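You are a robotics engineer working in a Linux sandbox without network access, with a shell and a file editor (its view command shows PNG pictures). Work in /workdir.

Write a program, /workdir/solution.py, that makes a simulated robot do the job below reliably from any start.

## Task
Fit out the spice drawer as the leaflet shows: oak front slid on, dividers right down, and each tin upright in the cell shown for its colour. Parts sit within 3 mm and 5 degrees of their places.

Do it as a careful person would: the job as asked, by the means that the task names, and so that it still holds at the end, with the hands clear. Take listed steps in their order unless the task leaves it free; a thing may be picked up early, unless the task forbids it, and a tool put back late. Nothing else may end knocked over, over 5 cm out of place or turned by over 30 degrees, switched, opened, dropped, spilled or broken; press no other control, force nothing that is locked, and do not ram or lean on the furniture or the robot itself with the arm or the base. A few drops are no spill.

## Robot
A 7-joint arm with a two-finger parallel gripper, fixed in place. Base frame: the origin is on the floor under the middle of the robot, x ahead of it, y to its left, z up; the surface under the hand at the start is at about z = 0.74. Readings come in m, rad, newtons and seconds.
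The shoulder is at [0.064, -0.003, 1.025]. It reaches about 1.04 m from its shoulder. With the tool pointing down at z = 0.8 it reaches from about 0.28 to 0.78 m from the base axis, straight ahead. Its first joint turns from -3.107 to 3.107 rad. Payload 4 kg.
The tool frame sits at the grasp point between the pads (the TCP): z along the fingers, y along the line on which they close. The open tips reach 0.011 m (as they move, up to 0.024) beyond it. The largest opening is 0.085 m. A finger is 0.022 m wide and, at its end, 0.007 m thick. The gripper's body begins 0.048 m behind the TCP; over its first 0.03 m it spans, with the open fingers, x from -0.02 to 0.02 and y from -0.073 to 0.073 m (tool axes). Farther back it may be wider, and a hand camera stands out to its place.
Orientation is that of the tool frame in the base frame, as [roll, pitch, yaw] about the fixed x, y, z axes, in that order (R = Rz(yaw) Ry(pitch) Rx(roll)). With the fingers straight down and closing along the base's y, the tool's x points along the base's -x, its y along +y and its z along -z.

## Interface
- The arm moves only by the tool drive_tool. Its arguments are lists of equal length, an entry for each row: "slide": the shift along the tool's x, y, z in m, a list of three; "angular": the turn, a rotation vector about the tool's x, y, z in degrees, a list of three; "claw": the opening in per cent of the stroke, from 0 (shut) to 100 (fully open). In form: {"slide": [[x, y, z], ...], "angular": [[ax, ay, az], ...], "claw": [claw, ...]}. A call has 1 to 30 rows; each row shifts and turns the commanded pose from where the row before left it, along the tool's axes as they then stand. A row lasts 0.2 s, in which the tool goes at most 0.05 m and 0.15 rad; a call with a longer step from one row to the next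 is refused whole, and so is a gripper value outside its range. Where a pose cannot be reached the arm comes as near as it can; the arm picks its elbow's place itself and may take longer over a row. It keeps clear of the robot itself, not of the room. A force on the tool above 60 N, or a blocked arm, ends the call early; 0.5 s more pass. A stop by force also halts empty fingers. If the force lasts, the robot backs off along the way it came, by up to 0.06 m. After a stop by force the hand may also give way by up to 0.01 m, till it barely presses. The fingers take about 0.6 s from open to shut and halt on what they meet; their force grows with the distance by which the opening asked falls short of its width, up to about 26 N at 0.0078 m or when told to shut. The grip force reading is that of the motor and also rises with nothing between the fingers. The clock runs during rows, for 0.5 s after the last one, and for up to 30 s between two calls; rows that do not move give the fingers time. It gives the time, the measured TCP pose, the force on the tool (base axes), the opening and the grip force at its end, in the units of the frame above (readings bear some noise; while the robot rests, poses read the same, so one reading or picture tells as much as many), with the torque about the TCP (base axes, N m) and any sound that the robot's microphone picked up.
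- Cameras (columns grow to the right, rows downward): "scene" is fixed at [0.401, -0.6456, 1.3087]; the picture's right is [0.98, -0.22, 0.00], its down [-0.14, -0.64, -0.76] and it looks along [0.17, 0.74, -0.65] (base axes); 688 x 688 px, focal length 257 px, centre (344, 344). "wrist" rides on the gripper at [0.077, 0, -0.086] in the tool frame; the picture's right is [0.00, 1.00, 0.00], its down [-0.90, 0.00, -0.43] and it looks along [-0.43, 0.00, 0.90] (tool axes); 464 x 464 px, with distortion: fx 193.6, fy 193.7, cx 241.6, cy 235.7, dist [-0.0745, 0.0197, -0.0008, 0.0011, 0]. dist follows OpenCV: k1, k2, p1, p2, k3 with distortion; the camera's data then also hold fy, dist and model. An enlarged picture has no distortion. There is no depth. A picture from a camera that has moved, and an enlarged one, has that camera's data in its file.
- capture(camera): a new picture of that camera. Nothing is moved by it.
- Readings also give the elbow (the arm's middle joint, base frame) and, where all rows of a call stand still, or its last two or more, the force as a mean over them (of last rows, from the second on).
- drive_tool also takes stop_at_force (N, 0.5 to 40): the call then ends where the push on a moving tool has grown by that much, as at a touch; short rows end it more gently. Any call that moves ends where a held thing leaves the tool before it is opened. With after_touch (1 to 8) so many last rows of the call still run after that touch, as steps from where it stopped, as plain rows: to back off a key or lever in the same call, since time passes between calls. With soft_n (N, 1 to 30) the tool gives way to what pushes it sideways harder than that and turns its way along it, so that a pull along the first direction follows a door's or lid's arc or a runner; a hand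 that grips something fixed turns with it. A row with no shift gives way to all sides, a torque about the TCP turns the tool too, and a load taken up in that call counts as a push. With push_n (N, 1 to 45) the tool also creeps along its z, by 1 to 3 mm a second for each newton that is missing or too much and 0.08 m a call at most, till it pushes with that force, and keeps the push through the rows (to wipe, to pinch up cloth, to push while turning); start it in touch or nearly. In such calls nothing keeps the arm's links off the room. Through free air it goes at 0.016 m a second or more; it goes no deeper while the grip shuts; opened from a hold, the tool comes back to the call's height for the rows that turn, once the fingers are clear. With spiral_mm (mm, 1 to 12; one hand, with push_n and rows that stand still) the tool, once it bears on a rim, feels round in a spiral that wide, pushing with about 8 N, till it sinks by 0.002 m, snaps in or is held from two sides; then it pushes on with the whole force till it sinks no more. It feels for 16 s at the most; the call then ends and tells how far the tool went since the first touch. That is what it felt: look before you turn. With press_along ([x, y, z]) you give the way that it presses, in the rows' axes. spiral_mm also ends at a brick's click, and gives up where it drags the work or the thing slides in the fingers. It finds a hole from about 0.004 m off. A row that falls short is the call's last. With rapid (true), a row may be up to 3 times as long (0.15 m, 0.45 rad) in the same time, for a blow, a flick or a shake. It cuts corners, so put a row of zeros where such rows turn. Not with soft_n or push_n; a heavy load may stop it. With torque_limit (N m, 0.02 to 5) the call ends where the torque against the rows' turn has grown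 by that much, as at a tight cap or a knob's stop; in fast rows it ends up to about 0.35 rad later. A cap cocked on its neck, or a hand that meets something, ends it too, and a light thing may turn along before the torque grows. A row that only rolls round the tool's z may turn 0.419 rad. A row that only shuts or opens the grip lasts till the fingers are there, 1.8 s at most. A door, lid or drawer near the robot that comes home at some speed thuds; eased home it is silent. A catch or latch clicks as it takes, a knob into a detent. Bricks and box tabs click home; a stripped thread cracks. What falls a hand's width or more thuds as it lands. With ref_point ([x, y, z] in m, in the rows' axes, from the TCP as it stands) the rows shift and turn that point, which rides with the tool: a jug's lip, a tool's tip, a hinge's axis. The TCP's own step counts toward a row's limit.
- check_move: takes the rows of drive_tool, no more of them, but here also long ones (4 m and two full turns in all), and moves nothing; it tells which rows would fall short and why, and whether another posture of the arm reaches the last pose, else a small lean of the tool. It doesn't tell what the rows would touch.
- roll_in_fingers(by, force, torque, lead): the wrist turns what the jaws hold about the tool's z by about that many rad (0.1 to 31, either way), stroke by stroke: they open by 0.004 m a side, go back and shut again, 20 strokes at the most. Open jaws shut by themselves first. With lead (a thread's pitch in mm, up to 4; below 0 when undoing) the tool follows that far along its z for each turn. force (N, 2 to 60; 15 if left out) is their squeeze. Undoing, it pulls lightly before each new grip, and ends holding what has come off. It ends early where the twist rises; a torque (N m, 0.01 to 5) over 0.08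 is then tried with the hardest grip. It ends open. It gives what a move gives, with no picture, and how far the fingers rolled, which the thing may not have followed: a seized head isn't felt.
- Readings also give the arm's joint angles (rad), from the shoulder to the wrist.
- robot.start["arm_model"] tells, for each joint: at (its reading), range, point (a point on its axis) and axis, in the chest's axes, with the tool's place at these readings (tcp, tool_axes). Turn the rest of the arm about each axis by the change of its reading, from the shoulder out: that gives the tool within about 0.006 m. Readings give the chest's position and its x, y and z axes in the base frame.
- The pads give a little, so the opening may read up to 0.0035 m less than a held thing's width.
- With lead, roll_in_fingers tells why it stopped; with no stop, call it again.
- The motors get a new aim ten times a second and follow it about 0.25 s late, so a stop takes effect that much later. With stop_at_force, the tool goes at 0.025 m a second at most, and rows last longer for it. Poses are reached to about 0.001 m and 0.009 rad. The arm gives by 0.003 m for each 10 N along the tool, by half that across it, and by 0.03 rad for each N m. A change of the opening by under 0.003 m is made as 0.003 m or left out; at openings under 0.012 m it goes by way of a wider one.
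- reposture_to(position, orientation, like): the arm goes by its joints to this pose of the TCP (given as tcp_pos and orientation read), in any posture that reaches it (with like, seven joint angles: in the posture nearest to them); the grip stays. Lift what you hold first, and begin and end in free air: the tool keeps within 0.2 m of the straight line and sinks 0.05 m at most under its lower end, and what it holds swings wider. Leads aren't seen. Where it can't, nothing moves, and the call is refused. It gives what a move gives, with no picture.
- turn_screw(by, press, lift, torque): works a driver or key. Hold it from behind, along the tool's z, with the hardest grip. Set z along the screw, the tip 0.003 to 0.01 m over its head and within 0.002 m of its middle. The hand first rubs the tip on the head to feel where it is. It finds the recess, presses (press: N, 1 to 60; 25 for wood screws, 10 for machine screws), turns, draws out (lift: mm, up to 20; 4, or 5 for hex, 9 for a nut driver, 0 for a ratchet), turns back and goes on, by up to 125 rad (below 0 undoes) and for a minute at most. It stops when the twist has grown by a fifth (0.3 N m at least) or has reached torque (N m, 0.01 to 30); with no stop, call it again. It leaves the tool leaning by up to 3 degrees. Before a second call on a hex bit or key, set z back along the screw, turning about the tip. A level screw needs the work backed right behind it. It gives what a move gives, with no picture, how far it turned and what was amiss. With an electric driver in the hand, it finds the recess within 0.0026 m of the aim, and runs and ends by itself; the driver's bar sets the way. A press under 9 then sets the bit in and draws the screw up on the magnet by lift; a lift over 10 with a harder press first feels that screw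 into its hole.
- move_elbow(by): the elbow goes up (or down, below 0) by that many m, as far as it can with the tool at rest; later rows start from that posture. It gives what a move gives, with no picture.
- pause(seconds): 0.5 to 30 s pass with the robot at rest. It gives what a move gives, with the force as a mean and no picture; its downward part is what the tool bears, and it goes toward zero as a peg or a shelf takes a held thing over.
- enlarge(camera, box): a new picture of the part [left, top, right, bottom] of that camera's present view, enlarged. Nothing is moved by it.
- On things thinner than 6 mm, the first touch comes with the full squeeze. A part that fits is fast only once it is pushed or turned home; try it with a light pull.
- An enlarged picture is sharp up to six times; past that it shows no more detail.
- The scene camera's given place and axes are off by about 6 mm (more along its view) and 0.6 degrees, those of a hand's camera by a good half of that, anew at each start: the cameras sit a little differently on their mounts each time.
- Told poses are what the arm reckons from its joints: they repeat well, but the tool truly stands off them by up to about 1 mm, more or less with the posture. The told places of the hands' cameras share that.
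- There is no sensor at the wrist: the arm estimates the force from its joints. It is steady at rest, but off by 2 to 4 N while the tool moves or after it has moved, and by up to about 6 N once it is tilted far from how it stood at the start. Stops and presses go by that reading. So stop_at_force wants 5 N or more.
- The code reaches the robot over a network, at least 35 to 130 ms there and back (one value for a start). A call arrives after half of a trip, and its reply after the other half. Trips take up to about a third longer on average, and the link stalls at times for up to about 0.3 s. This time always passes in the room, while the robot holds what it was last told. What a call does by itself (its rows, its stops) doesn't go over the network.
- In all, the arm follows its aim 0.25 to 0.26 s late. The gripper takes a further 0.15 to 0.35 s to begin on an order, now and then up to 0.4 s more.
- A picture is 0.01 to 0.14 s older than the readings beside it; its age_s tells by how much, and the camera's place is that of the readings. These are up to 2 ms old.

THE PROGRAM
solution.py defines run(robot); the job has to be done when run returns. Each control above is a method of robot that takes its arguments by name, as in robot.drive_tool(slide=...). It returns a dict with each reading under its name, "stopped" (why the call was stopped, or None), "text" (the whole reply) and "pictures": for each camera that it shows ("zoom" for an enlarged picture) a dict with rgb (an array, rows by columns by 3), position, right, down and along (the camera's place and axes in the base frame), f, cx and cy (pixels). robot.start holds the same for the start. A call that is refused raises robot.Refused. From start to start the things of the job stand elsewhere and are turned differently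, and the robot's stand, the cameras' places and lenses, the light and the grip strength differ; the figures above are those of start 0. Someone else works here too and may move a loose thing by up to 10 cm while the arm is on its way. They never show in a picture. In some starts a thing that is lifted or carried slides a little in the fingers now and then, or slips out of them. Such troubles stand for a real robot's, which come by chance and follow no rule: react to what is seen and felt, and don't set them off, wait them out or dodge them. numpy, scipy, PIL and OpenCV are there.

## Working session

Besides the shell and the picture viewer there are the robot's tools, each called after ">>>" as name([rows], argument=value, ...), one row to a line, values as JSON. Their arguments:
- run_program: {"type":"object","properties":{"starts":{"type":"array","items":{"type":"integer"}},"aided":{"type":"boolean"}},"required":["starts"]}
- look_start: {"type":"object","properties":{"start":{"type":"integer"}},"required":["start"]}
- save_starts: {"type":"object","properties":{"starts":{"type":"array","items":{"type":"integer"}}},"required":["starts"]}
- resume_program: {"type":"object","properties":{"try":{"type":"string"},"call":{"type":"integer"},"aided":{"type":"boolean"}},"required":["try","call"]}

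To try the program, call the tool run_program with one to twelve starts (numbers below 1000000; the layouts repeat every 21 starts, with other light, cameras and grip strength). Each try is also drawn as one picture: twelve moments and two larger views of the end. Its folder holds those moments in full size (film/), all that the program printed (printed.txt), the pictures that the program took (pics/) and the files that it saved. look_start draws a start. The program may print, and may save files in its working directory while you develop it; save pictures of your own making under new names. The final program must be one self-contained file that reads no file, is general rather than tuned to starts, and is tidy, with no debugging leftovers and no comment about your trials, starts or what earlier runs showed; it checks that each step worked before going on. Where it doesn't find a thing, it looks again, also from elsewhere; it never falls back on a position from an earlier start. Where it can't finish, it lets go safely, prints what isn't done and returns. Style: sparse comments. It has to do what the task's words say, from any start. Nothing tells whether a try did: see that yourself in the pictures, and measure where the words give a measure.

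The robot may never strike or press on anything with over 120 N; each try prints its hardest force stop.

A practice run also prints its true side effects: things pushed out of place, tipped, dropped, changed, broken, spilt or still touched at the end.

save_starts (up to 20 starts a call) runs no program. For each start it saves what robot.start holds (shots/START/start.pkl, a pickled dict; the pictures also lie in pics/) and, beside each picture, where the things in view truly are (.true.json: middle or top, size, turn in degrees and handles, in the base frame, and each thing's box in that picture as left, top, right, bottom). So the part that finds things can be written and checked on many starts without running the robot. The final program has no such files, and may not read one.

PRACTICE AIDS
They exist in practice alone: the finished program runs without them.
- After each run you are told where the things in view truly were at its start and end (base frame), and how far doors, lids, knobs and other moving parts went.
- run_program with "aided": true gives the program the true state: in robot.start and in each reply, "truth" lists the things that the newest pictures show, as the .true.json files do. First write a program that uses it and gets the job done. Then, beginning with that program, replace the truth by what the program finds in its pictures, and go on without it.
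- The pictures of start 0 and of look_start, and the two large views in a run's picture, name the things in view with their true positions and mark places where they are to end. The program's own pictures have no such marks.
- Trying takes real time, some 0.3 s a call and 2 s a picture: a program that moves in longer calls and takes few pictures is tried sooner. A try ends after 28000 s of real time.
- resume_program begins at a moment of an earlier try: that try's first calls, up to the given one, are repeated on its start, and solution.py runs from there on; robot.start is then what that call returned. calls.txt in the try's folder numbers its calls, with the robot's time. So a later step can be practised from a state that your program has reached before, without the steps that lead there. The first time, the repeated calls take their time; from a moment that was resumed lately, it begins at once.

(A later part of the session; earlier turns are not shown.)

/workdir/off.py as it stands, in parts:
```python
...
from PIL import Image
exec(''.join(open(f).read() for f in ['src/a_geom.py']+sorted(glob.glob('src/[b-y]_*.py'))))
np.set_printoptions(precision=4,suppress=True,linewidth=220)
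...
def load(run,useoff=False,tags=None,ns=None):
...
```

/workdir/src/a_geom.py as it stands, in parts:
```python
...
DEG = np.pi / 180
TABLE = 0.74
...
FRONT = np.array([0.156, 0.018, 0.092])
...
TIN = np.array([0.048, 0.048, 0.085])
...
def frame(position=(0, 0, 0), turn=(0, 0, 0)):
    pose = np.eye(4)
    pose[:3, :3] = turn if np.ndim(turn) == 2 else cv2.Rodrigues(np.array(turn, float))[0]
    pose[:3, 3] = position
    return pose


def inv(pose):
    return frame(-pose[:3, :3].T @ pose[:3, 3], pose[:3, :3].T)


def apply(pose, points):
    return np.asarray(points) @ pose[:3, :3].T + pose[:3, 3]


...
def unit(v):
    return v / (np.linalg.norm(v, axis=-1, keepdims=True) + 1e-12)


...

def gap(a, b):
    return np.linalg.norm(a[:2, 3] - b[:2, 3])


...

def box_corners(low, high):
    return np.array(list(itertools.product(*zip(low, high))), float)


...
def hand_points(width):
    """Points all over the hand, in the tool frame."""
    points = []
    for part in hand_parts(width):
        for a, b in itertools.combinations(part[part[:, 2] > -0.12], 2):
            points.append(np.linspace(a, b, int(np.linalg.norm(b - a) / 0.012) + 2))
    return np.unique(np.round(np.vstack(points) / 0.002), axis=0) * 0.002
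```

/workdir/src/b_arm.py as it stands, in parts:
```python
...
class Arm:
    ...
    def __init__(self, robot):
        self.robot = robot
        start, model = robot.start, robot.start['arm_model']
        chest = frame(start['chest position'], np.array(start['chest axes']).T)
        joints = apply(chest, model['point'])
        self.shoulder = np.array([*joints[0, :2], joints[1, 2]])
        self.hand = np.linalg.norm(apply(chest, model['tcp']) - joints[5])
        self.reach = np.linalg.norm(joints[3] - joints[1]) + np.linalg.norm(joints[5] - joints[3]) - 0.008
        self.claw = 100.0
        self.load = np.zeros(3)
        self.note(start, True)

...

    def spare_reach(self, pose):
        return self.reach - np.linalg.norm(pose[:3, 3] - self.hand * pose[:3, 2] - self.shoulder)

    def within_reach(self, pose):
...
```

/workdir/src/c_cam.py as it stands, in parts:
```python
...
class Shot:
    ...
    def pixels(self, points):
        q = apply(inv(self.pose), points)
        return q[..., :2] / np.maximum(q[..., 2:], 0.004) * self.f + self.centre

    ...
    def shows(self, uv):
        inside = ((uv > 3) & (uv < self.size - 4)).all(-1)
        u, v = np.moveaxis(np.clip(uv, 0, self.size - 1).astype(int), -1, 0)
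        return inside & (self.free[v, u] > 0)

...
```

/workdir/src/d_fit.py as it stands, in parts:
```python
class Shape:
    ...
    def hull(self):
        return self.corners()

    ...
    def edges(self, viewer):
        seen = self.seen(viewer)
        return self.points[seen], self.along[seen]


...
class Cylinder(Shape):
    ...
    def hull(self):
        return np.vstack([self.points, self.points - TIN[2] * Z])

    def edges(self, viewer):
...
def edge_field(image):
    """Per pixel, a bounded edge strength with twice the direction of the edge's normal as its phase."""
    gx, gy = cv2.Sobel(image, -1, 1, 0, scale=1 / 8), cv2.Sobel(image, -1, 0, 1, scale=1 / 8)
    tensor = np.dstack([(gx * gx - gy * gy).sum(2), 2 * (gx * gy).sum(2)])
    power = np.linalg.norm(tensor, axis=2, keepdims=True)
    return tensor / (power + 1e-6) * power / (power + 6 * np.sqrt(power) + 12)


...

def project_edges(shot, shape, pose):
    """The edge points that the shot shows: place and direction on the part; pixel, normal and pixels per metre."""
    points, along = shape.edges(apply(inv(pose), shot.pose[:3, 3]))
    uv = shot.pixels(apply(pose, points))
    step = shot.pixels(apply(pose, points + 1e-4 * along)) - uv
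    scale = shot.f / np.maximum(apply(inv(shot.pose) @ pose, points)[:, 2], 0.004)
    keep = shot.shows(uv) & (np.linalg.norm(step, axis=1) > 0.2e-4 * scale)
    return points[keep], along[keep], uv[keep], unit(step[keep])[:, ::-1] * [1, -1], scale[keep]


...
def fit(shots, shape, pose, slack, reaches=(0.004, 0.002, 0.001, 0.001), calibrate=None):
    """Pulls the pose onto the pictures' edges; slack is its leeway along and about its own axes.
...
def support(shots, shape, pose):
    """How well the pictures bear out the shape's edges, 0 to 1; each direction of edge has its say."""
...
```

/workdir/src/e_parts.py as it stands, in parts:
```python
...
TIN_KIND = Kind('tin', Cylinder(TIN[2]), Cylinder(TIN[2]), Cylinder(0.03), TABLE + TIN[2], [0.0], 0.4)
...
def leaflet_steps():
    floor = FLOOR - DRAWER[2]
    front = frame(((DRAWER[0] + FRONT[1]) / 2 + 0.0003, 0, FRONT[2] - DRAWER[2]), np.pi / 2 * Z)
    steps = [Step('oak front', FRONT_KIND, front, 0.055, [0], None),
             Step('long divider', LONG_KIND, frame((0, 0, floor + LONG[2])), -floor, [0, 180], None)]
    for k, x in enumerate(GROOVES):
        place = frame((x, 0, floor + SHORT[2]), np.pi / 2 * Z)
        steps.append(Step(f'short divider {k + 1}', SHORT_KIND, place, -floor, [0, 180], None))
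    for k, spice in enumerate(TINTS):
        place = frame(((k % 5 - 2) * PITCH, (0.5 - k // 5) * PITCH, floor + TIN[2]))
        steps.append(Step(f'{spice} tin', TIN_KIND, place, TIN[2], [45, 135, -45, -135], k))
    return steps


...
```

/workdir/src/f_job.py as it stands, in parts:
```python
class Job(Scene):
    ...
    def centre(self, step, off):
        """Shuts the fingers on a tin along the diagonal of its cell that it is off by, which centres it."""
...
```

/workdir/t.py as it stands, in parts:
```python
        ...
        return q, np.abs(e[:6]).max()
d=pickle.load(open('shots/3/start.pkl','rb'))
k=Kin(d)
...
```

```bash
cd /workdir && python3 - <<'E'
import pickle
s=open('src/d_fit.py').read()
s=s.replace('''def project_edges(''','''def sift(shots, shape, turns, shifts, count, blur=0.0025):
    """Tries each of the poses in turns at each of the shifts; gives the best shift of the best few."""
    scores = np.zeros((len(turns), len(shifts)))
    for shot in shots:
        middle = turns[0][:3, 3] + shifts.mean(0)
        if not shot.shows(shot.pixels(middle + box_corners((-0.04, -0.04, 0), (0.04, 0.04, 0)))).any():
            continue
        field = edge_field(shot.tone) * shot.free[..., None]
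        field = cv2.GaussianBlur(field, (0, 0), blur * shot.f / np.linalg.norm(middle - shot.pose[:3, 3]))
        moves = (shifts @ shot.pose[:3, :3]).astype(np.float32).T[:, :, None]
        for score, pose in zip(scores, turns):
            seen = inv(shot.pose) @ pose
            points, along = shape.edges(inv(seen)[:3, 3])
            stride = len(points) // 48 + 1
            q, along = apply(seen, points[::stride]), along[::stride] @ seen[:3, :3].T
            way = along[:, :2] - q[:, :2] / q[:, 2:] * along[:, 2:]
            phase = -(way @ [1, 1j]) ** 2 / ((way ** 2).sum(1) + 0.1) / len(q)
            x, y, z = moves + q.T.astype(np.float32)[:, None]
            zoom = np.float32(shot.f) / np.maximum(z, 0.004)
            values = cv2.remap(field, x * zoom + np.float32(shot.centre[0]), y * zoom + np.float32(shot.centre[1]), cv2.INTER_LINEAR)
            score += values.reshape(len(shifts), -1) @ np.c_[phase.real, phase.imag].ravel().astype(np.float32)
    return [frame(shifts[scores[k].argmax()]) @ turns[k] for k in np.argsort(-scores.max(1))[:count]]


def project_edges(''')
open('src/d_fit.py','w').write(s)

s=open('src/a_geom.py').read()
s=s.replace('''def gap(a''','''def tilt(pose):
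    return np.arccos(np.clip(pose[2, 2], -1, 1))


def gap(a''')
s=s.replace('''def box_corners(low, high):
    return np.array(list(itertools.product(*zip(low, high))), float)
''','''def lattice(xs, ys, zs):
    return np.array(list(itertools.product(xs, ys, zs)), float)


def box_corners(low, high):
    return lattice(*zip(low, high))
''')
s=s.replace("itertools.combinations(part[part[:, 2] > -0.12], 2)","itertools.combinations(part, 2)")
open('src/a_geom.py','w').write(s)

s=open('src/b_arm.py').read()
s=s.replace('''        self.reach = np.linalg.norm(joints[3] - joints[1]) + np.linalg.norm(joints[5] - joints[3]) - 0.008
''','''        self.upper, self.fore = np.linalg.norm(joints[3] - joints[1]), np.linalg.norm(joints[5] - joints[3])
''')
s=s.replace('''    def spare_reach(self, pose):
        return self.reach - np.linalg.norm(pose[:3, 3] - self.hand * pose[:3, 2] - self.shoulder)
''','''    def to_wrist(self, pose):
        return pose[:3, 3] - self.hand * pose[:3, 2] - self.shoulder

    def spare_reach(self, pose):
        return self.upper + self.fore - 0.008 - np.linalg.norm(self.to_wrist(pose))

    def can_reach(self, pose):
        """Whether the arm gets there with its elbow up and the wrist bent neither too little nor too far."""
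        span = self.to_wrist(pose)
        length, along = np.linalg.norm(span), unit(span)
        cosine = np.clip((length ** 2 + self.fore ** 2 - self.upper ** 2) / (2 * length * self.fore), -1, 1)
        forearm = along * cosine - unit(Z - along * along[2]) * np.sqrt(1 - cosine ** 2)
        return self.spare_reach(pose) > 0 and length > 0.3 and 0.35 < np.arccos(forearm @ pose[:3, 2]) < 1.95
''')
open('src/b_arm.py','w').write(s)
s=open('src/e_parts.py').read()
s=s.replace("/ 2 + 0.0003, 0, FRONT[2]","/ 2 + 0.0011, 0, FRONT[2]")
open('src/e_parts.py','w').write(s)
r=pickle.load(open('shots/3/start.pkl','rb')); print(r['arm_model']['range'])
E
cat > t10.py <<'E'
from off import *
S,eye=load('runs/017_start3',True,ns=range(64,72)); t0=time.time()
shape=TIN_KIND.whole
def resting(c):
    out=[]
    for t in np.arange(0,91,15)*DEG:
        for a in np.linspace(0,2*np.pi,int(24*np.sin(t))+1,endpoint=False):
            p=frame(turn=a*Z)@frame(turn=t*Y)@frame(TIN[2]/2*Z)
            out.append(frame([*c,TABLE-apply(p,shape.hull())[:,2].min()])@p)
    return out
g=np.arange(-0.08,0.081,0.005)
G=sift(S,shape,resting((0.538,0.206)),lattice(g,g,(0.002,0.015,0.055)),30); print(time.time()-t0)
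for p in G:
    q=fit(S,shape,p,(0.01,0.01,0.01,0.3,0.3,0),(0.008,0.004,0.002,0.001))
    print(apply(p,-0.0425*Z),round(tilt(p)/DEG),'->',apply(q,-0.0425*Z),round(tilt(q)/DEG),round(support(S,shape,q),2))
print(time.time()-t0)
E
python3 t10.py
```

```text
[[-3.05433, 3.05433], [-2.19911, 2.19911], [-3.05433, 3.05433], [0.03491, 2.53073], [-3.05433, 3.05433], [-2.04204, 2.04204], [-3.05433, 3.05433]]
2.853206157684326
[0.543  0.181  0.7908] 30 -> [0.5412 0.1804 0.7893] 31 0.7
[0.618  0.226  0.7893] 15 -> [0.6233 0.2209 0.7851] 4 0.57
[0.618  0.211  0.7893] 15 -> [0.624  0.219  0.7848] 0 0.77
[0.613  0.221  0.7893] 15 -> [0.6216 0.219  0.7851] 4 0.45
[0.543 0.186 0.789] 45 -> [0.5412 0.1804 0.7893] 31 0.7
[0.543  0.166  0.7893] 15 -> [0.5443 0.1684 0.7894] 17 0.28
[0.533  0.176  0.7908] 30 -> [0.5412 0.1804 0.7893] 31 0.7
[0.618  0.216  0.7975] 0 -> [0.624  0.2191 0.7849] 0 0.77
[0.543 0.176 0.779] 90 -> [0.5422 0.1763 0.7807] 87 0.23
[0.618  0.206  0.7908] 30 -> [0.6185 0.2069 0.7905] 24 0.27
[0.608  0.221  0.7908] 30 -> [0.6118 0.219  0.788 ] 21 0.27
[0.608  0.211  0.7908] 30 -> [0.6118 0.212  0.7885] 24 0.25
[0.618 0.196 0.842] 45 -> [0.6172 0.1973 0.8419] 43 0.24
[0.538 0.176 0.779] 90 -> [0.5379 0.1751 0.7807] 85 0.21
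[0.553  0.176  0.7908] 30 -> [0.5462 0.1782 0.7906] 29 0.3
[0.538 0.176 0.779] 90 -> [0.5391 0.1762 0.7832] 92 0.23
[0.543 0.176 0.779] 90 -> [0.542  0.1768 0.7818] 95 0.22
[0.543 0.176 0.779] 90 -> [0.5431 0.1766 0.7816] 91 0.19
[0.613  0.211  0.8438] 30 -> [0.6094 0.2088 0.8493] 31 0.19
[0.608 0.206 0.802] 45 -> [0.6074 0.2065 0.8039] 43 0.17
[0.538 0.176 0.779] 90 -> [0.5376 0.1765 0.7814] 91 0.17
[0.613  0.226  0.7908] 30 -> [0.6156 0.2269 0.7894] 20 0.31
[0.543  0.181  0.7762] 75 -> [0.5425 0.1806 0.7765] 76 0.15
[0.533 0.186 0.789] 45 -> [0.5412 0.1804 0.7893] 31 0.7
[0.538 0.196 0.784] 60 -> [0.5393 0.195  0.7846] 59 0.12
[0.538  0.131  0.7892] 75 -> [0.5394 0.1291 0.7893] 75 0.21
[0.618 0.191 0.797] 60 -> [0.6175 0.1924 0.7973] 58 0.18
[0.538  0.181  0.7892] 75 -> [0.5397 0.1794 0.7881] 74 0.17
[0.603 0.226 0.842] 45 -> [0.6019 0.2249 0.8404] 45 0.19
[0.603 0.211 0.802] 45 -> [0.604  0.2113 0.7982] 43 0.16
4.120595216751099
```

```bash
cd /workdir && ls && wc -l src/*.py && cat src/a_geom.py src/b_arm.py
```

```text
__pycache__
build.sh
cal3.npy
chk.py
col.pkl
dev
ex.sh
lay.py
lay.txt
m.png
m2.png
m_scene.png
meas.py
meas2.py
mont.py
o1.txt
o2.txt
off.py
par3.pkl
par3b.pkl
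pics
res.py
runs
shots
solution.py
src
src_bak1
start0
t.py
t1.py
t10.py
t2.py
t3.py
t3b.py
t4.py
t5.py
t6.py
t7.py
t8.py
t9.py
tr.py
v.py
vt.py
  120 src/a_geom.py
  116 src/b_arm.py
   69 src/c_cam.py
  289 src/d_fit.py
   22 src/dev.py
  273 src/e_parts.py
  332 src/f_job.py
 1221 total
"""Fits out the spice drawer: oak front, long divider, short dividers, then the tins row by row."""
import functools
import itertools
from collections import namedtuple

import cv2
import numpy as np
from scipy.fft import fft2, ifft2, next_fast_len
from scipy.optimize import linear_sum_assignment
from scipy.spatial.transform import Rotation

X, Y, Z = np.eye(3)
DEG = np.pi / 180
TABLE = 0.74
AREA = (0.24, 0.92, -0.74, 0.64)

# A part's frame lies in the middle of its top, z up, x along its length.
DRAWER = np.array([0.314, 0.134, 0.058])
FRONT = np.array([0.156, 0.018, 0.092])
LONG = np.array([0.301, 0.006, 0.044])
SHORT = np.array([0.121, 0.006, 0.044])
TIN = np.array([0.048, 0.048, 0.085])
WALL, FLOOR, PITCH, RACK_FLOOR = 0.010, 0.008, 0.060, 0.005
GROOVES = PITCH * np.array([-1.5, -0.5, 0.5, 1.5])


def frame(position=(0, 0, 0), turn=(0, 0, 0)):
    pose = np.eye(4)
    pose[:3, :3] = turn if np.ndim(turn) == 2 else cv2.Rodrigues(np.array(turn, float))[0]
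    pose[:3, 3] = position
    return pose


def inv(pose):
    return frame(-pose[:3, :3].T @ pose[:3, 3], pose[:3, :3].T)


def apply(pose, points):
    return np.asarray(points) @ pose[:3, :3].T + pose[:3, 3]


def rotvec(pose):
    return Rotation.from_matrix(pose[:3, :3]).as_rotvec()


def unit(v):
    return v / (np.linalg.norm(v, axis=-1, keepdims=True) + 1e-12)


def wrap(angle, period=2 * np.pi):
    return (angle + period / 2) % period - period / 2


def heading(pose):
    return np.arctan2(pose[1, 0], pose[0, 0])


def tilt(pose):
    return np.arccos(np.clip(pose[2, 2], -1, 1))


def gap(a, b):
    return np.linalg.norm(a[:2, 3] - b[:2, 3])


def around(pose, radius):
    x, y = pose[:2, 3]
    return x - radius, x + radius, y - radius, y + radius


def raised(pose, height):
    return frame(height * Z) @ pose


def turned_about(pose, pivot, turn):
    return frame(pivot, turn) @ frame(-np.asarray(pivot)) @ pose


def tool_down(position, yaw, lean=0.0):
    """Tool pose with its x (the camera's side) along yaw; a lean swings the fingers that way."""
    return frame(position, yaw * Z) @ frame(turn=np.pi * X) @ frame(turn=lean * Y)


def lattice(xs, ys, zs):
    return np.array(list(itertools.product(xs, ys, zs)), float)


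def box_corners(low, high):
    return lattice(*zip(low, high))


def tip_reach(width):
    return 0.057 * np.sqrt(1 - ((width / 2 - 0.006) / 0.057) ** 2) - 0.033


def hand_parts(width):
    """Corner sets of the convex pieces of the hand, in the tool frame; the camera comes last."""
    h, tip = width / 2, tip_reach(width)
    parts = []
    for side in (1, -1):
        knuckle = box_corners((-0.016, h, tip - 0.058), (0.016, h + 0.026, tip - 0.044))
        pieces = [box_corners((-0.011, h, tip - 0.044), (0.011, h + 0.008, tip)),
                  np.vstack([knuckle, box_corners((-0.02, h, tip - 0.044), (0.02, h + 0.012, tip - 0.038))]),
                  np.vstack([knuckle, box_corners((-0.02, 0.005, -0.09), (0.02, 0.074, -0.062))])]
        parts += [piece * [1, side, 1] for piece in pieces]
    return parts + [box_corners((-0.02, -0.04, -0.09), (0.02, 0.04, -0.046)),
                    box_corners((-0.062, -0.043, -0.2), (0.03, 0.043, -0.078)),
                    box_corners((0.06, -0.024, -0.115), (0.104, 0.024, -0.076))]


@functools.lru_cache(None)
def hand_points(width):
    """Points all over the hand, in the tool frame."""
    points = []
    for part in hand_parts(width):
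        for a, b in itertools.combinations(part, 2):
            points.append(np.linspace(a, b, int(np.linalg.norm(b - a) / 0.012) + 2))
    return np.unique(np.round(np.vstack(points) / 0.002), axis=0) * 0.002


class Trouble(Exception):
    """A step did not work out."""


class Slipped(Trouble):
    """The held part has left the fingers."""


class Arm:
    """Drives the tool along straight paths and keeps track of the pose that it is told to hold."""

    def __init__(self, robot):
        self.robot = robot
        start, model = robot.start, robot.start['arm_model']
        chest = frame(start['chest position'], np.array(start['chest axes']).T)
        joints = apply(chest, model['point'])
        self.shoulder = np.array([*joints[0, :2], joints[1, 2]])
        self.hand = np.linalg.norm(apply(chest, model['tcp']) - joints[5])
        self.upper, self.fore = np.linalg.norm(joints[3] - joints[1]), np.linalg.norm(joints[5] - joints[3])
        self.claw = 100.0
        self.load = np.zeros(3)
        self.note(start, True)

    def note(self, reply, anew=False):
        self.pose = frame(reply['tcp_pos'], Rotation.from_euler('xyz', reply['orientation']).as_matrix())
        self.width, self.joints = reply['width'], reply['joint angles']
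        self.force, self.stopped = np.array(reply['ft_force']), reply['stopped']
        self.t = reply['t']; self.torque = np.array(reply['torque']); self.truth = near_truth(reply, self.pose)  # DEV
        if anew:
            self.aim, self.readings = self.pose.copy(), 0

    def azimuth(self, pose):
        return np.arctan2(*(pose[:2, 3] - self.shoulder[:2])[::-1])

    def to_wrist(self, pose):
        return pose[:3, 3] - self.hand * pose[:3, 2] - self.shoulder

    def spare_reach(self, pose):
        return self.upper + self.fore - 0.008 - np.linalg.norm(self.to_wrist(pose))

    def can_reach(self, pose):
        """Whether the arm gets there with its elbow up and the wrist bent neither too little nor too far."""
        span = self.to_wrist(pose)
        length, along = np.linalg.norm(span), unit(span)
        cosine = np.clip((length ** 2 + self.fore ** 2 - self.upper ** 2) / (2 * length * self.fore), -1, 1)
        forearm = along * cosine - unit(Z - along * along[2]) * np.sqrt(1 - cosine ** 2)
        return self.spare_reach(pose) > 0 and length > 0.3 and 0.35 < np.arccos(forearm @ pose[:3, 2]) < 1.95

    def within_reach(self, pose):
        """Leans the tool about the foot of what it holds, just enough to reach."""
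        pivot = apply(pose, self.load)
        axis = unit(np.cross(Z, self.shoulder - pivot))
        for _ in range(40):
            short = -self.spare_reach(pose)
            if short <= 0:
                break
            pose = turned_about(pose, pivot, axis * min(0.05, 2.5 * short + 1e-4))
        return pose

    def split(self, pose):
        """The tool's lean as a rotation vector, and its yaw counted from the arm's own direction."""
        axis = np.cross(-Z, pose[:3, 2])
        lean = unit(axis) * np.arctan2(np.linalg.norm(axis), -pose[2, 2])
        return lean, wrap(heading(frame(turn=-lean) @ pose) - self.azimuth(pose))

    def path(self, start, end, step):
        """Poses from start to end that never turn the wrist through its dead zone."""
        (lean0, yaw0), (lean1, yaw1) = self.split(start), self.split(end)
        yaw0, yaw1 = yaw0 + self.azimuth(start), yaw1 + self.azimuth(end)
        foot0, foot1 = apply(start, self.load), apply(end, self.load)
        turn = np.hypot(yaw1 - yaw0, np.linalg.norm(lean1 - lean0))
        count = max(1, int(np.ceil(max(np.linalg.norm(foot1 - foot0) / step, turn / 0.13))))
        poses = []
        for s in np.arange(1, count + 1) / count:
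            pose = frame(foot0 + s * (foot1 - foot0), lean0 + s * (lean1 - lean0))
            poses.append(self.within_reach(pose @ tool_down((0, 0, 0), yaw0 + s * (yaw1 - yaw0)) @ frame(-self.load)))
        return poses

    def go(self, *targets, step=0.04, width=None, wait=0, free=True, **options):
        """Moves through the targets; True if nothing stopped it. With free, the tool ends in open air."""
        if width is not None:
            self.claw = float(np.clip(width / 0.085 * 100, 0, 100))
        rows, last = [], self.aim
        for target in targets:
            for pose in self.path(last, target, step):
                move = inv(last) @ pose
                count = int(max(np.linalg.norm(move[:3, 3]) / 0.049, np.linalg.norm(rotvec(move)) / 0.148)) + 1
                for k in range(1, count + 1):
                    rows.append(last @ frame(move[:3, 3] * k / count, rotvec(move) * k / count))
                last = pose
        rows += [last] * wait
        for first in range(0, len(rows), 30):
            poses = [self.aim] + rows[first:first + 30]
            moves = [inv(a) @ b for a, b in zip(poses, poses[1:])]
            self.note(self.robot.drive_tool(slide=[m[:3, 3].tolist() for m in moves],
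                                            angular=[(rotvec(m) / DEG).tolist() for m in moves],
                                            claw=[self.claw] * len(moves), **options))
            self.aim = poses[-1]
            miss = inv(self.aim) @ self.pose
            log('   go', round(self.t, 1), self.aim[:3, 3], 'miss', (self.pose[:3, 3] - self.aim[:3, 3]) * 1e3, rotvec(miss) / DEG, 'F', self.force, 'w', self.width, self.truth, (self.stopped or '')[:110])  # DEV
            if self.stopped or (free and np.linalg.norm(miss[:3, 3]) > 0.006):
                self.aim, self.readings = self.pose.copy(), 0
                return False
            if free and targets:
                # Each move lands a little off at random, so the mean of the readings tells the aim.
                self.readings += 1
                share = 1 / min(self.readings, 8)
                self.aim = self.aim @ frame(miss[:3, 3] * share, rotvec(miss) * share)
        return True

    def unwind(self, pose):
        """Goes to the pose in an elbow-up posture."""
        pose = self.within_reach(pose)
        like = [self.azimuth(pose), 0.5, 0.0, 1.2, 0.0, 1.3, self.split(pose)[1]]
        self.note(self.robot.reposture_to(position=pose[:3, 3].tolist(), like=[float(q) for q in like],
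                                          orientation=Rotation.from_matrix(pose[:3, :3]).as_euler('xyz').tolist()), True)
```

```bash
cd /workdir && cat src/c_cam.py src/d_fit.py
```

```text
def camera_pose(picture):
    axes = np.array([picture['right'], picture['down'], picture['along']]).T
    return frame(picture['position'], Rotation.from_matrix(axes).as_matrix())


class Shot:
    """An enlarged wrist picture, with the hand and what it holds masked out."""

    def __init__(self, picture, eye, width):
        self.eye, self.told = eye, camera_pose(picture)
        self.rgb = np.asarray(picture['rgb'], np.float32)
        self.size = np.array(self.rgb.shape[1::-1])
        self.f, self.centre = picture['f'], np.array([picture['cx'], picture['cy']]) - 0.5
        self.smooth = cv2.GaussianBlur(self.rgb, (0, 0), 0.7)
        self.tone = np.log(self.smooth + 60) * 160
        self.tool = self.told @ inv(eye.mount)
        self.free = np.ones(self.rgb.shape[:2], np.uint8)
        for part in hand_parts(width)[:-2]:
            self.hide(apply(self.tool, part))

    @property
    def pose(self):
        return self.told @ self.eye.offset

    def pixels(self, points):
        q = apply(inv(self.pose), points)
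        return q[..., :2] / np.maximum(q[..., 2:], 0.004) * self.f + self.centre

    def hide(self, points):
        hull = cv2.convexHull(np.clip(self.pixels(points), -2e4, 2e4).astype(np.int32))
        cv2.fillConvexPoly(self.free, hull, 0)
        cv2.polylines(self.free, [hull], True, 0, int(self.f / 35) + 2)

    def shows(self, uv):
        inside = ((uv > 3) & (uv < self.size - 4)).all(-1)
        u, v = np.moveaxis(np.clip(uv, 0, self.size - 1).astype(int), -1, 0)
        return inside & (self.free[v, u] > 0)

    def sample(self, image, uv):
        uv = uv.astype(np.float32)
        return cv2.remap(image, uv[..., 0], uv[..., 1], cv2.INTER_LINEAR, borderMode=cv2.BORDER_REPLICATE)


class Eye:
    """The wrist camera; offset is where it truly sits relative to its told place."""

    def __init__(self, robot, arm):
        self.robot, self.arm = robot, arm
        self.lens = robot.start['pictures']['wrist']
        self.mount = inv(arm.pose) @ camera_pose(self.lens)
        self.offset = np.eye(4)

    def look(self, points=None):
        """A picture enlarged to the part of the view that holds these points."""
        lens, size = self.lens, self.lens['rgb'].shape[0]
        low, high = np.zeros(2), np.full(2, size)
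        if points is not None:
            q = apply(inv(self.arm.pose @ self.mount), points)
            xy = q[:, :2] / np.maximum(q[:, 2:], 0.02)
            r2 = np.minimum((xy ** 2).sum(1, keepdims=True), 2.5)
            uv = xy * (1 + lens['dist'][0] * r2 + lens['dist'][1] * r2 ** 2) * lens['f'] + [lens['cx'], lens['cy']]
            low, high = np.clip(uv.min(0) - 8, 0, size), np.clip(uv.max(0) + 8, 0, size)
        side = int(max((high - low).max(), size / 5))
        left, top = np.clip((low + high - side) / 2, 0, size - side).astype(int).tolist()
        reply = self.robot.enlarge(camera='wrist', box=[left, top, left + side, top + side])
        record(reply, self)  # DEV
        return Shot(reply['pictures']['zoom'], self, self.arm.width)


class Shape:
    """Points along a part's edges, each with its direction and the normals of the faces that show it."""

    def __init__(self, size, lines, spacing):
        rows = []
        for a, b, *faces in lines:
            a, b = np.array(a, float), np.array(b, float)
            count = max(2, int(np.linalg.norm(b - a) / spacing))
            for s in (np.arange(count) + 0.75) / (count + 0.5):
                rows.append([a + s * (b - a), unit(b - a), faces[0], faces[-1]])
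        rows = np.array(rows)
        self.size, self.points, self.along, self.faces = size, rows[:, 0], rows[:, 1], rows[:, 2:]

    def corners(self, margin=0.0):
        return box_corners(self.size * [-0.5, -0.5, -1] - margin, self.size * [0.5, 0.5, 0] + margin)

    def hull(self):
        return self.corners()

    def outline(self):
        top = (np.abs(self.points[:, 2]) < 1e-6) & (np.abs(self.along[:, 2]) < 1e-6)
        return self.points[top], self.along[top]

    def seen(self, viewer):
        return (np.einsum('ij,ikj->ik', unit(viewer - self.points), self.faces) > 0.08).any(1)

    def edges(self, viewer):
        seen = self.seen(viewer)
        return self.points[seen], self.along[seen]


class OpenBox(Shape):
    def seen(self, viewer):
        rays = viewer - self.points
        at_rim = self.points[:, :2] - rays[:, :2] * self.points[:, 2:] / rays[:, 2:]
        room = self.size[:2] / 2 - WALL + 1e-4
        inside = (np.abs(self.points[:, :2]) < room).all(1)
        return super().seen(viewer) & (~inside | (np.abs(at_rim) < room).all(1))


class Cylinder(Shape):
    """A tin with rounded rims, of which so much shows below its top."""

    def __init__(self, showing, rounding=0.0006):
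        angles = np.arange(40) * 2 * np.pi / 40
        self.out = np.stack([np.cos(angles), np.sin(angles), 0 * angles], 1)
        self.size, self.showing = TIN, showing
        self.points, self.along = self.out * TIN[0] / 2, np.cross(Z, self.out)
        self.rims = [self.out * (TIN[0] / 2 - rounding) - depth * Z for depth in (rounding, TIN[2] - rounding)]

    def hull(self):
        return np.vstack([self.points, self.points - TIN[2] * Z])

    def edges(self, viewer):
        radius, distance = TIN[0] / 2, np.linalg.norm(viewer[:2])
        facing = self.out @ viewer > radius
        top = facing | (viewer[2] > 0)
        foot = (facing | (viewer[2] < -TIN[2])) & (self.showing >= TIN[2])
        points, along = [self.rims[0][top], self.rims[1][foot]], [self.along[top], self.along[foot]]
        if distance > 1.5 * radius:
            depths = np.arange(0.004, self.showing - 0.003, 0.005)
            for angle in np.arctan2(viewer[1], viewer[0]) + np.array([1, -1]) * np.arccos(radius / distance):
                points.append(radius * np.array([np.cos(angle), np.sin(angle), 0]) - np.outer(depths, Z))
                along.append(np.tile(Z, (len(depths), 1)))
        return np.vstack(points), np.vstack(along)


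def mirrored(lines, axes):
    for axis in axes:
        lines = lines + [[np.array(v, float) * (1 - 2 * axis) for v in line] for line in lines]
    return lines


def drawer_shape():
    """Its x points to the end with the dovetail rails."""
    (a, b), h, g, deep = DRAWER[:2] / 2, DRAWER[2], 0.0034, 0.004
    c, d = a - WALL, b - WALL
    lines = [[(0, b, 0), (a, b, 0), Z], [(a, 0, 0), (a, b, 0), Z], [(c, g, 0), (c, d, 0), Z],
             [(c, g, 0), (c + deep, g, 0), Z], [(c, g, -0.001), (c, g, -0.045), -X],
             [(a, b, 0), (a, b, -h), X, Y], [(0, d, 0), (GROOVES[2] - g, d, 0), Z]]
    for x in GROOVES[2:]:
        lines += [[(x + g, d, 0), (min(x + PITCH - g, c), d, 0), Z], [(x - g, d + deep, 0), (x + g, d + deep, 0), Z]]
        for side in (x - g, x + g):
            lines += [[(side, d, 0), (side, d + deep, 0), Z], [(side, d, -0.001), (side, d, -0.045), -Y]]
    return OpenBox(DRAWER, mirrored(lines, (X, Y)), 0.004)


def rails_shape():
    x, lines = DRAWER[0] / 2 + 0.007, []
    for y in (0.0322, 0.0478):
        lines.append([(x, y, -0.007), (x, y, -DRAWER[2]), X])
    lines += [[(x, 0.033, -DRAWER[2]), (x, 0.047, -DRAWER[2]), X], [(x - 0.001, 0.034, -0.004), (x - 0.001, 0.046, -0.004), Z]]
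    return Shape(DRAWER, mirrored(lines, (Y,)), 0.003)


def front_shape():
    """The dovetail grooves are in its +y face, the finger pull in the other."""
    (a, b), h, pull, back = FRONT[:2] / 2, FRONT[2], 0.05, -0.0025
    lines = [[(0, b, 0), (a, b, 0), Z, Y], [(a, b, 0), (a, -b, 0), Z, X], [(pull, -b, 0), (a, -b, 0), Z, -Y],
             [(pull, -b, 0), (pull, back, 0), Z], [(0, back, 0), (pull, back, 0), Z],
             [(a, b, 0), (a, b, -h), X, Y], [(a, -b, 0), (a, -b, -h), X, -Y],
             [(0, b, -h), (a, b, -h), Y], [(0, -b, -h), (a, -b, -h), -Y], [(a, b, -h), (a, -b, -h), X],
             [(0.034, b, -0.036), (0.046, b, -0.036), Y]]
    lines += [[(x, b, -0.036), (x, b, -h), Y] for x in (0.034, 0.046)]
    return Shape(FRONT, mirrored(lines, (X,)), 0.003)


def divider_shape(size, slots, showing):
    """A board with slots in its top, of which so much shows below that."""
    (a, b), g, mouth, lap = size[:2] / 2, 0.0034, 0.005, size[2] / 2
    ends = [0] + [x + s * mouth for x in slots for s in (-1, 1)] + [a]
    lines = [[(x0, b, 0), (x1, b, 0), Z, Y] for x0, x1 in zip(ends[::2], ends[1::2])]
    lines += [[(x, 0, 0), (x, b, 0), Z] for x in ends[1:]]
    if showing:
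        lines += [[(a, b, 0), (a, b, -showing), X, Y]]
        lines += [[(x + s * g, b, -0.004), (x + s * g, b, -lap), Y] for x in slots for s in (-1, 1)]
    if showing >= size[2]:
        lines += [[(0, b, -size[2]), (a, b, -size[2]), Y, -Z], [(a, 0, -size[2]), (a, b, -size[2]), X]]
        lines += [] if len(slots) else [[(g, b, -lap), (g, b, -size[2]), Y]]
    return Shape(size, mirrored(lines, (X, Y)), 0.003)


def edge_field(image):
    """Per pixel, a bounded edge strength with twice the direction of the edge's normal as its phase."""
    gx, gy = cv2.Sobel(image, -1, 1, 0, scale=1 / 8), cv2.Sobel(image, -1, 0, 1, scale=1 / 8)
    tensor = np.dstack([(gx * gx - gy * gy).sum(2), 2 * (gx * gy).sum(2)])
    power = np.linalg.norm(tensor, axis=2, keepdims=True)
    return tensor / (power + 1e-6) * power / (power + 6 * np.sqrt(power) + 12)


def plane_field(shots, area, height, cell):
    """The shots' mean edge field on a level plane, with the plane's points."""
    xs, ys = np.arange(area[0], area[1], cell), np.arange(area[2], area[3], cell)
    grid = np.dstack([*np.meshgrid(xs, ys), np.full((len(ys), len(xs)), height)])
    total, weights = 0, 0
    for shot in shots:
        uv = shot.pixels(grid)
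        rays = shot.pose[:3, 3] - grid
        shows = cv2.erode(shot.shows(uv).astype(np.uint8), np.ones((3, 3), np.uint8))
        weight = (shows * unit(rays)[..., 2] ** 3).astype(np.float32)[..., None]
        blur = cell * shot.f / rays[0, 0, 2] / 2.5
        tone = cv2.GaussianBlur(shot.tone, (0, 0), blur) if blur > 0.6 else shot.tone
        total, weights = total + edge_field(shot.sample(tone, uv)) * weight, weights + weight
    return cv2.GaussianBlur(total / (weights + 0.25), (0, 0), 0.6), grid


def search(shots, shape, area, height, yaws, count, cell=0.002, apart=0.02):
    """The level poses at which the shape's top outline matches best."""
    points, along = shape.outline()
    group = np.abs(along).argmax(1)
    weights = np.bincount(group)[group] ** -0.6
    half = int(np.linalg.norm(points[:, :2], axis=1).max() / cell) + 2
    pad = half * cell
    field, grid = plane_field(shots, np.add(area, [-pad, pad, -pad, pad]), height, cell)
    spectrum = fft2(field[..., 0] + 1j * field[..., 1], [next_fast_len(n) for n in grid.shape[:2]])
    grid = grid[half:-half, half:-half]
    best, best_yaw = np.full(grid.shape[:2], -1, np.float32), np.zeros(grid.shape[:2])
    for yaw in yaws:
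        cols, rows = (apply(frame(turn=yaw * Z), points)[:, :2] / cell + half).T
        phase = -np.exp(2j * (np.arctan2(along[:, 1], along[:, 0]) + yaw)) * weights / weights.sum()
        kernel = np.zeros(spectrum.shape, np.complex64)
        for dr, dc in itertools.product((0, 1), repeat=2):
            share = np.abs(1 - dr - rows % 1) * np.abs(1 - dc - cols % 1)
            np.add.at(kernel, (rows.astype(int) + dr, cols.astype(int) + dc), phase * share)
        score = ifft2(spectrum * fft2(kernel).conj()).real[:len(best), :best.shape[1]]
        best_yaw[score > best] = yaw
        best = np.maximum(best, score).astype(np.float32)
    poses = []
    for _ in range(count):
        row, col = np.unravel_index(best.argmax(), best.shape)
        if best[row, col] <= 0:
            break
        poses.append(frame(grid[row, col], best_yaw[row, col] * Z))
        cv2.circle(best, (int(col), int(row)), int(apart / cell), -1, -1)
    return poses


def sift(shots, shape, turns, shifts, count, blur=0.0025):
    """Tries each of the poses in turns at each of the shifts; gives the best shift of the best few."""
    scores = np.zeros((len(turns), len(shifts)))
    for shot in shots:
        middle = turns[0][:3, 3] + shifts.mean(0)
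        if not shot.shows(shot.pixels(middle + box_corners((-0.04, -0.04, 0), (0.04, 0.04, 0)))).any():
            continue
        field = edge_field(shot.tone) * shot.free[..., None]
        field = cv2.GaussianBlur(field, (0, 0), blur * shot.f / np.linalg.norm(middle - shot.pose[:3, 3]))
        moves = (shifts @ shot.pose[:3, :3]).astype(np.float32).T[:, :, None]
        for score, pose in zip(scores, turns):
            seen = inv(shot.pose) @ pose
            points, along = shape.edges(inv(seen)[:3, 3])
            stride = len(points) // 48 + 1
            q, along = apply(seen, points[::stride]), along[::stride] @ seen[:3, :3].T
            way = along[:, :2] - q[:, :2] / q[:, 2:] * along[:, 2:]
            phase = -(way @ [1, 1j]) ** 2 / ((way ** 2).sum(1) + 0.1) / len(q)
            x, y, z = moves + q.T.astype(np.float32)[:, None]
            zoom = np.float32(shot.f) / np.maximum(z, 0.004)
            values = cv2.remap(field, x * zoom + np.float32(shot.centre[0]), y * zoom + np.float32(shot.centre[1]), cv2.INTER_LINEAR)
            score += values.reshape(len(shifts), -1) @ np.c_[phase.real, phase.imag].ravel().astype(np.float32)
    return [frame(shifts[scores[k].argmax()]) @ turns[k] for k in np.argsort(-scores.max(1))[:count]]


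def project_edges(shot, shape, pose):
    """The edge points that the shot shows: place and direction on the part; pixel, normal and pixels per metre."""
    points, along = shape.edges(apply(inv(pose), shot.pose[:3, 3]))
    uv = shot.pixels(apply(pose, points))
    step = shot.pixels(apply(pose, points + 1e-4 * along)) - uv
    scale = shot.f / np.maximum(apply(inv(shot.pose) @ pose, points)[:, 2], 0.004)
    keep = shot.shows(uv) & (np.linalg.norm(step, axis=1) > 0.2e-4 * scale)
    return points[keep], along[keep], uv[keep], unit(step[keep])[:, ::-1] * [1, -1], scale[keep]


def nearest_edges(shot, uv, normals, reach):
    """For each point, how far along its normal the picture's edge lies, and how much to trust that."""
    steps = np.arange(-np.ceil(reach) - 1.5, np.ceil(reach) + 1.6, 0.5)
    line = uv[:, None] + steps[:, None] * normals[:, None]
    sideways = normals[:, None, ::-1] * [1, -1]
    strips = np.array([shot.sample(shot.smooth, line + k * sideways) for k in (-2, 0, 2)])
    profile = strips.mean(0)
    slope = np.linalg.norm(profile[:, 2:] - profile[:, :-2], axis=2)
    across = np.linalg.norm(strips[2] - strips[0], axis=2)[:, 2:-2] / 4
    left, middle, right = slope[:, :-2], slope[:, 1:-1], slope[:, 2:]
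    strength = np.clip(middle - 2 * across - 1.5, 0, None) * (middle >= left) * (middle >= right)
    trust = strength / (strength + 4)
    k = (np.sqrt(strength) * np.exp(-(steps[2:-2] / reach) ** 2)).argmax(1)
    left, middle, right, trust = (a[np.arange(len(uv)), k] for a in (left, middle, right, trust))
    return steps[2:-2][k] + np.clip(0.25 * (left - right) / np.minimum(left - 2 * middle + right, -1e-6), -0.5, 0.5), trust


def fit(shots, shape, pose, slack, reaches=(0.004, 0.002, 0.001, 0.001), calibrate=None):
    """Pulls the pose onto the pictures' edges; slack is its leeway along and about its own axes.

    Given the pose as each shot alone shows it (calibrate), the camera's offset is solved for too.
    """
    eye, start = shots[0].eye, pose
    alone, calibrate = calibrate, calibrate is not None
    prior = np.r_[slack, np.array([0.003] * 3 + [0.006] * 3) if calibrate else np.zeros(6)].clip(1e-7) ** -2
    for reach in reaches:
        found = []
        for shot, guess in zip(shots, alone or [pose] * len(shots)):
            points, _, uv, normals, scale = project_edges(shot, shape, guess)
            if len(points) >= 6:
                pixels = np.clip(reach * np.median(scale), 1.5, 30)
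                shift, trust = nearest_edges(shot, uv, normals, pixels)
                found.append((shot, points, uv + shift[:, None] * normals, normals, trust, max(pixels / 3, 0.5)))
        widths, alone = (30, 10, 4, 2, 1) if alone else (1, 1, 1), None
        for width in widths:
            hessian = np.diag(prior)
            moved = inv(start) @ pose
            gradient = prior * np.r_[moved[:3, 3], rotvec(moved), eye.offset[:3, 3], rotvec(eye.offset)] * np.repeat([1, calibrate], 6)
            for shot, points, targets, normals, trust, spread in found:
                seen = inv(shot.pose) @ pose
                q = apply(seen, points)
                miss = ((shot.pixels(apply(pose, points)) - targets) * normals).sum(1)
                pull = np.c_[normals, -(normals * q[:, :2]).sum(1) / q[:, 2]] * shot.f / q[:, 2:]
                own = pull @ seen[:3, :3]
                jacobian = np.c_[own, np.cross(points, own), -pull, -np.cross(q, pull)]
                weight = trust / (1 + (miss / spread / width) ** 2) ** 2 / (3 * spread) ** 2
                hessian += jacobian.T @ (jacobian * weight[:, None])
                gradient += jacobian.T @ (weight * miss)
            change = -np.linalg.solve(hessian, gradient)
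            pose = pose @ frame(change[:3], change[3:6])
            if calibrate:
                eye.offset = eye.offset @ frame(change[6:9], change[9:])
    return pose


def support(shots, shape, pose):
    """How well the pictures bear out the shape's edges, 0 to 1; each direction of edge has its say."""
    total, count = np.zeros(3), np.zeros(3)
    for shot in shots:
        points, along, uv, normals, scale = project_edges(shot, shape, pose)
        if len(points) >= 6:
            near = max(0.8, 0.0005 * np.median(scale))
            shift, trust = nearest_edges(shot, uv, normals, 2 * near)
            group = np.abs(along).argmax(1)
            total += np.bincount(group, trust * np.exp(-0.5 * (shift / near) ** 2), 3)
            count += np.bincount(group, minlength=3)
    say = np.sqrt(count)
    return float(np.exp(say @ np.log(total / (count + 3) + 0.03) / say.sum())) if count.any() else 0.0


def best_fit(shots, shape, poses, slack, **options):
    """The best supported of these poses once fitted, and its support."""
    fits = [fit(shots, shape, pose, slack, **options) for pose in poses]
    return max(((pose, support(shots, shape, pose)) for pose in fits), key=lambda f: f[1], default=(None, 0.0))
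```

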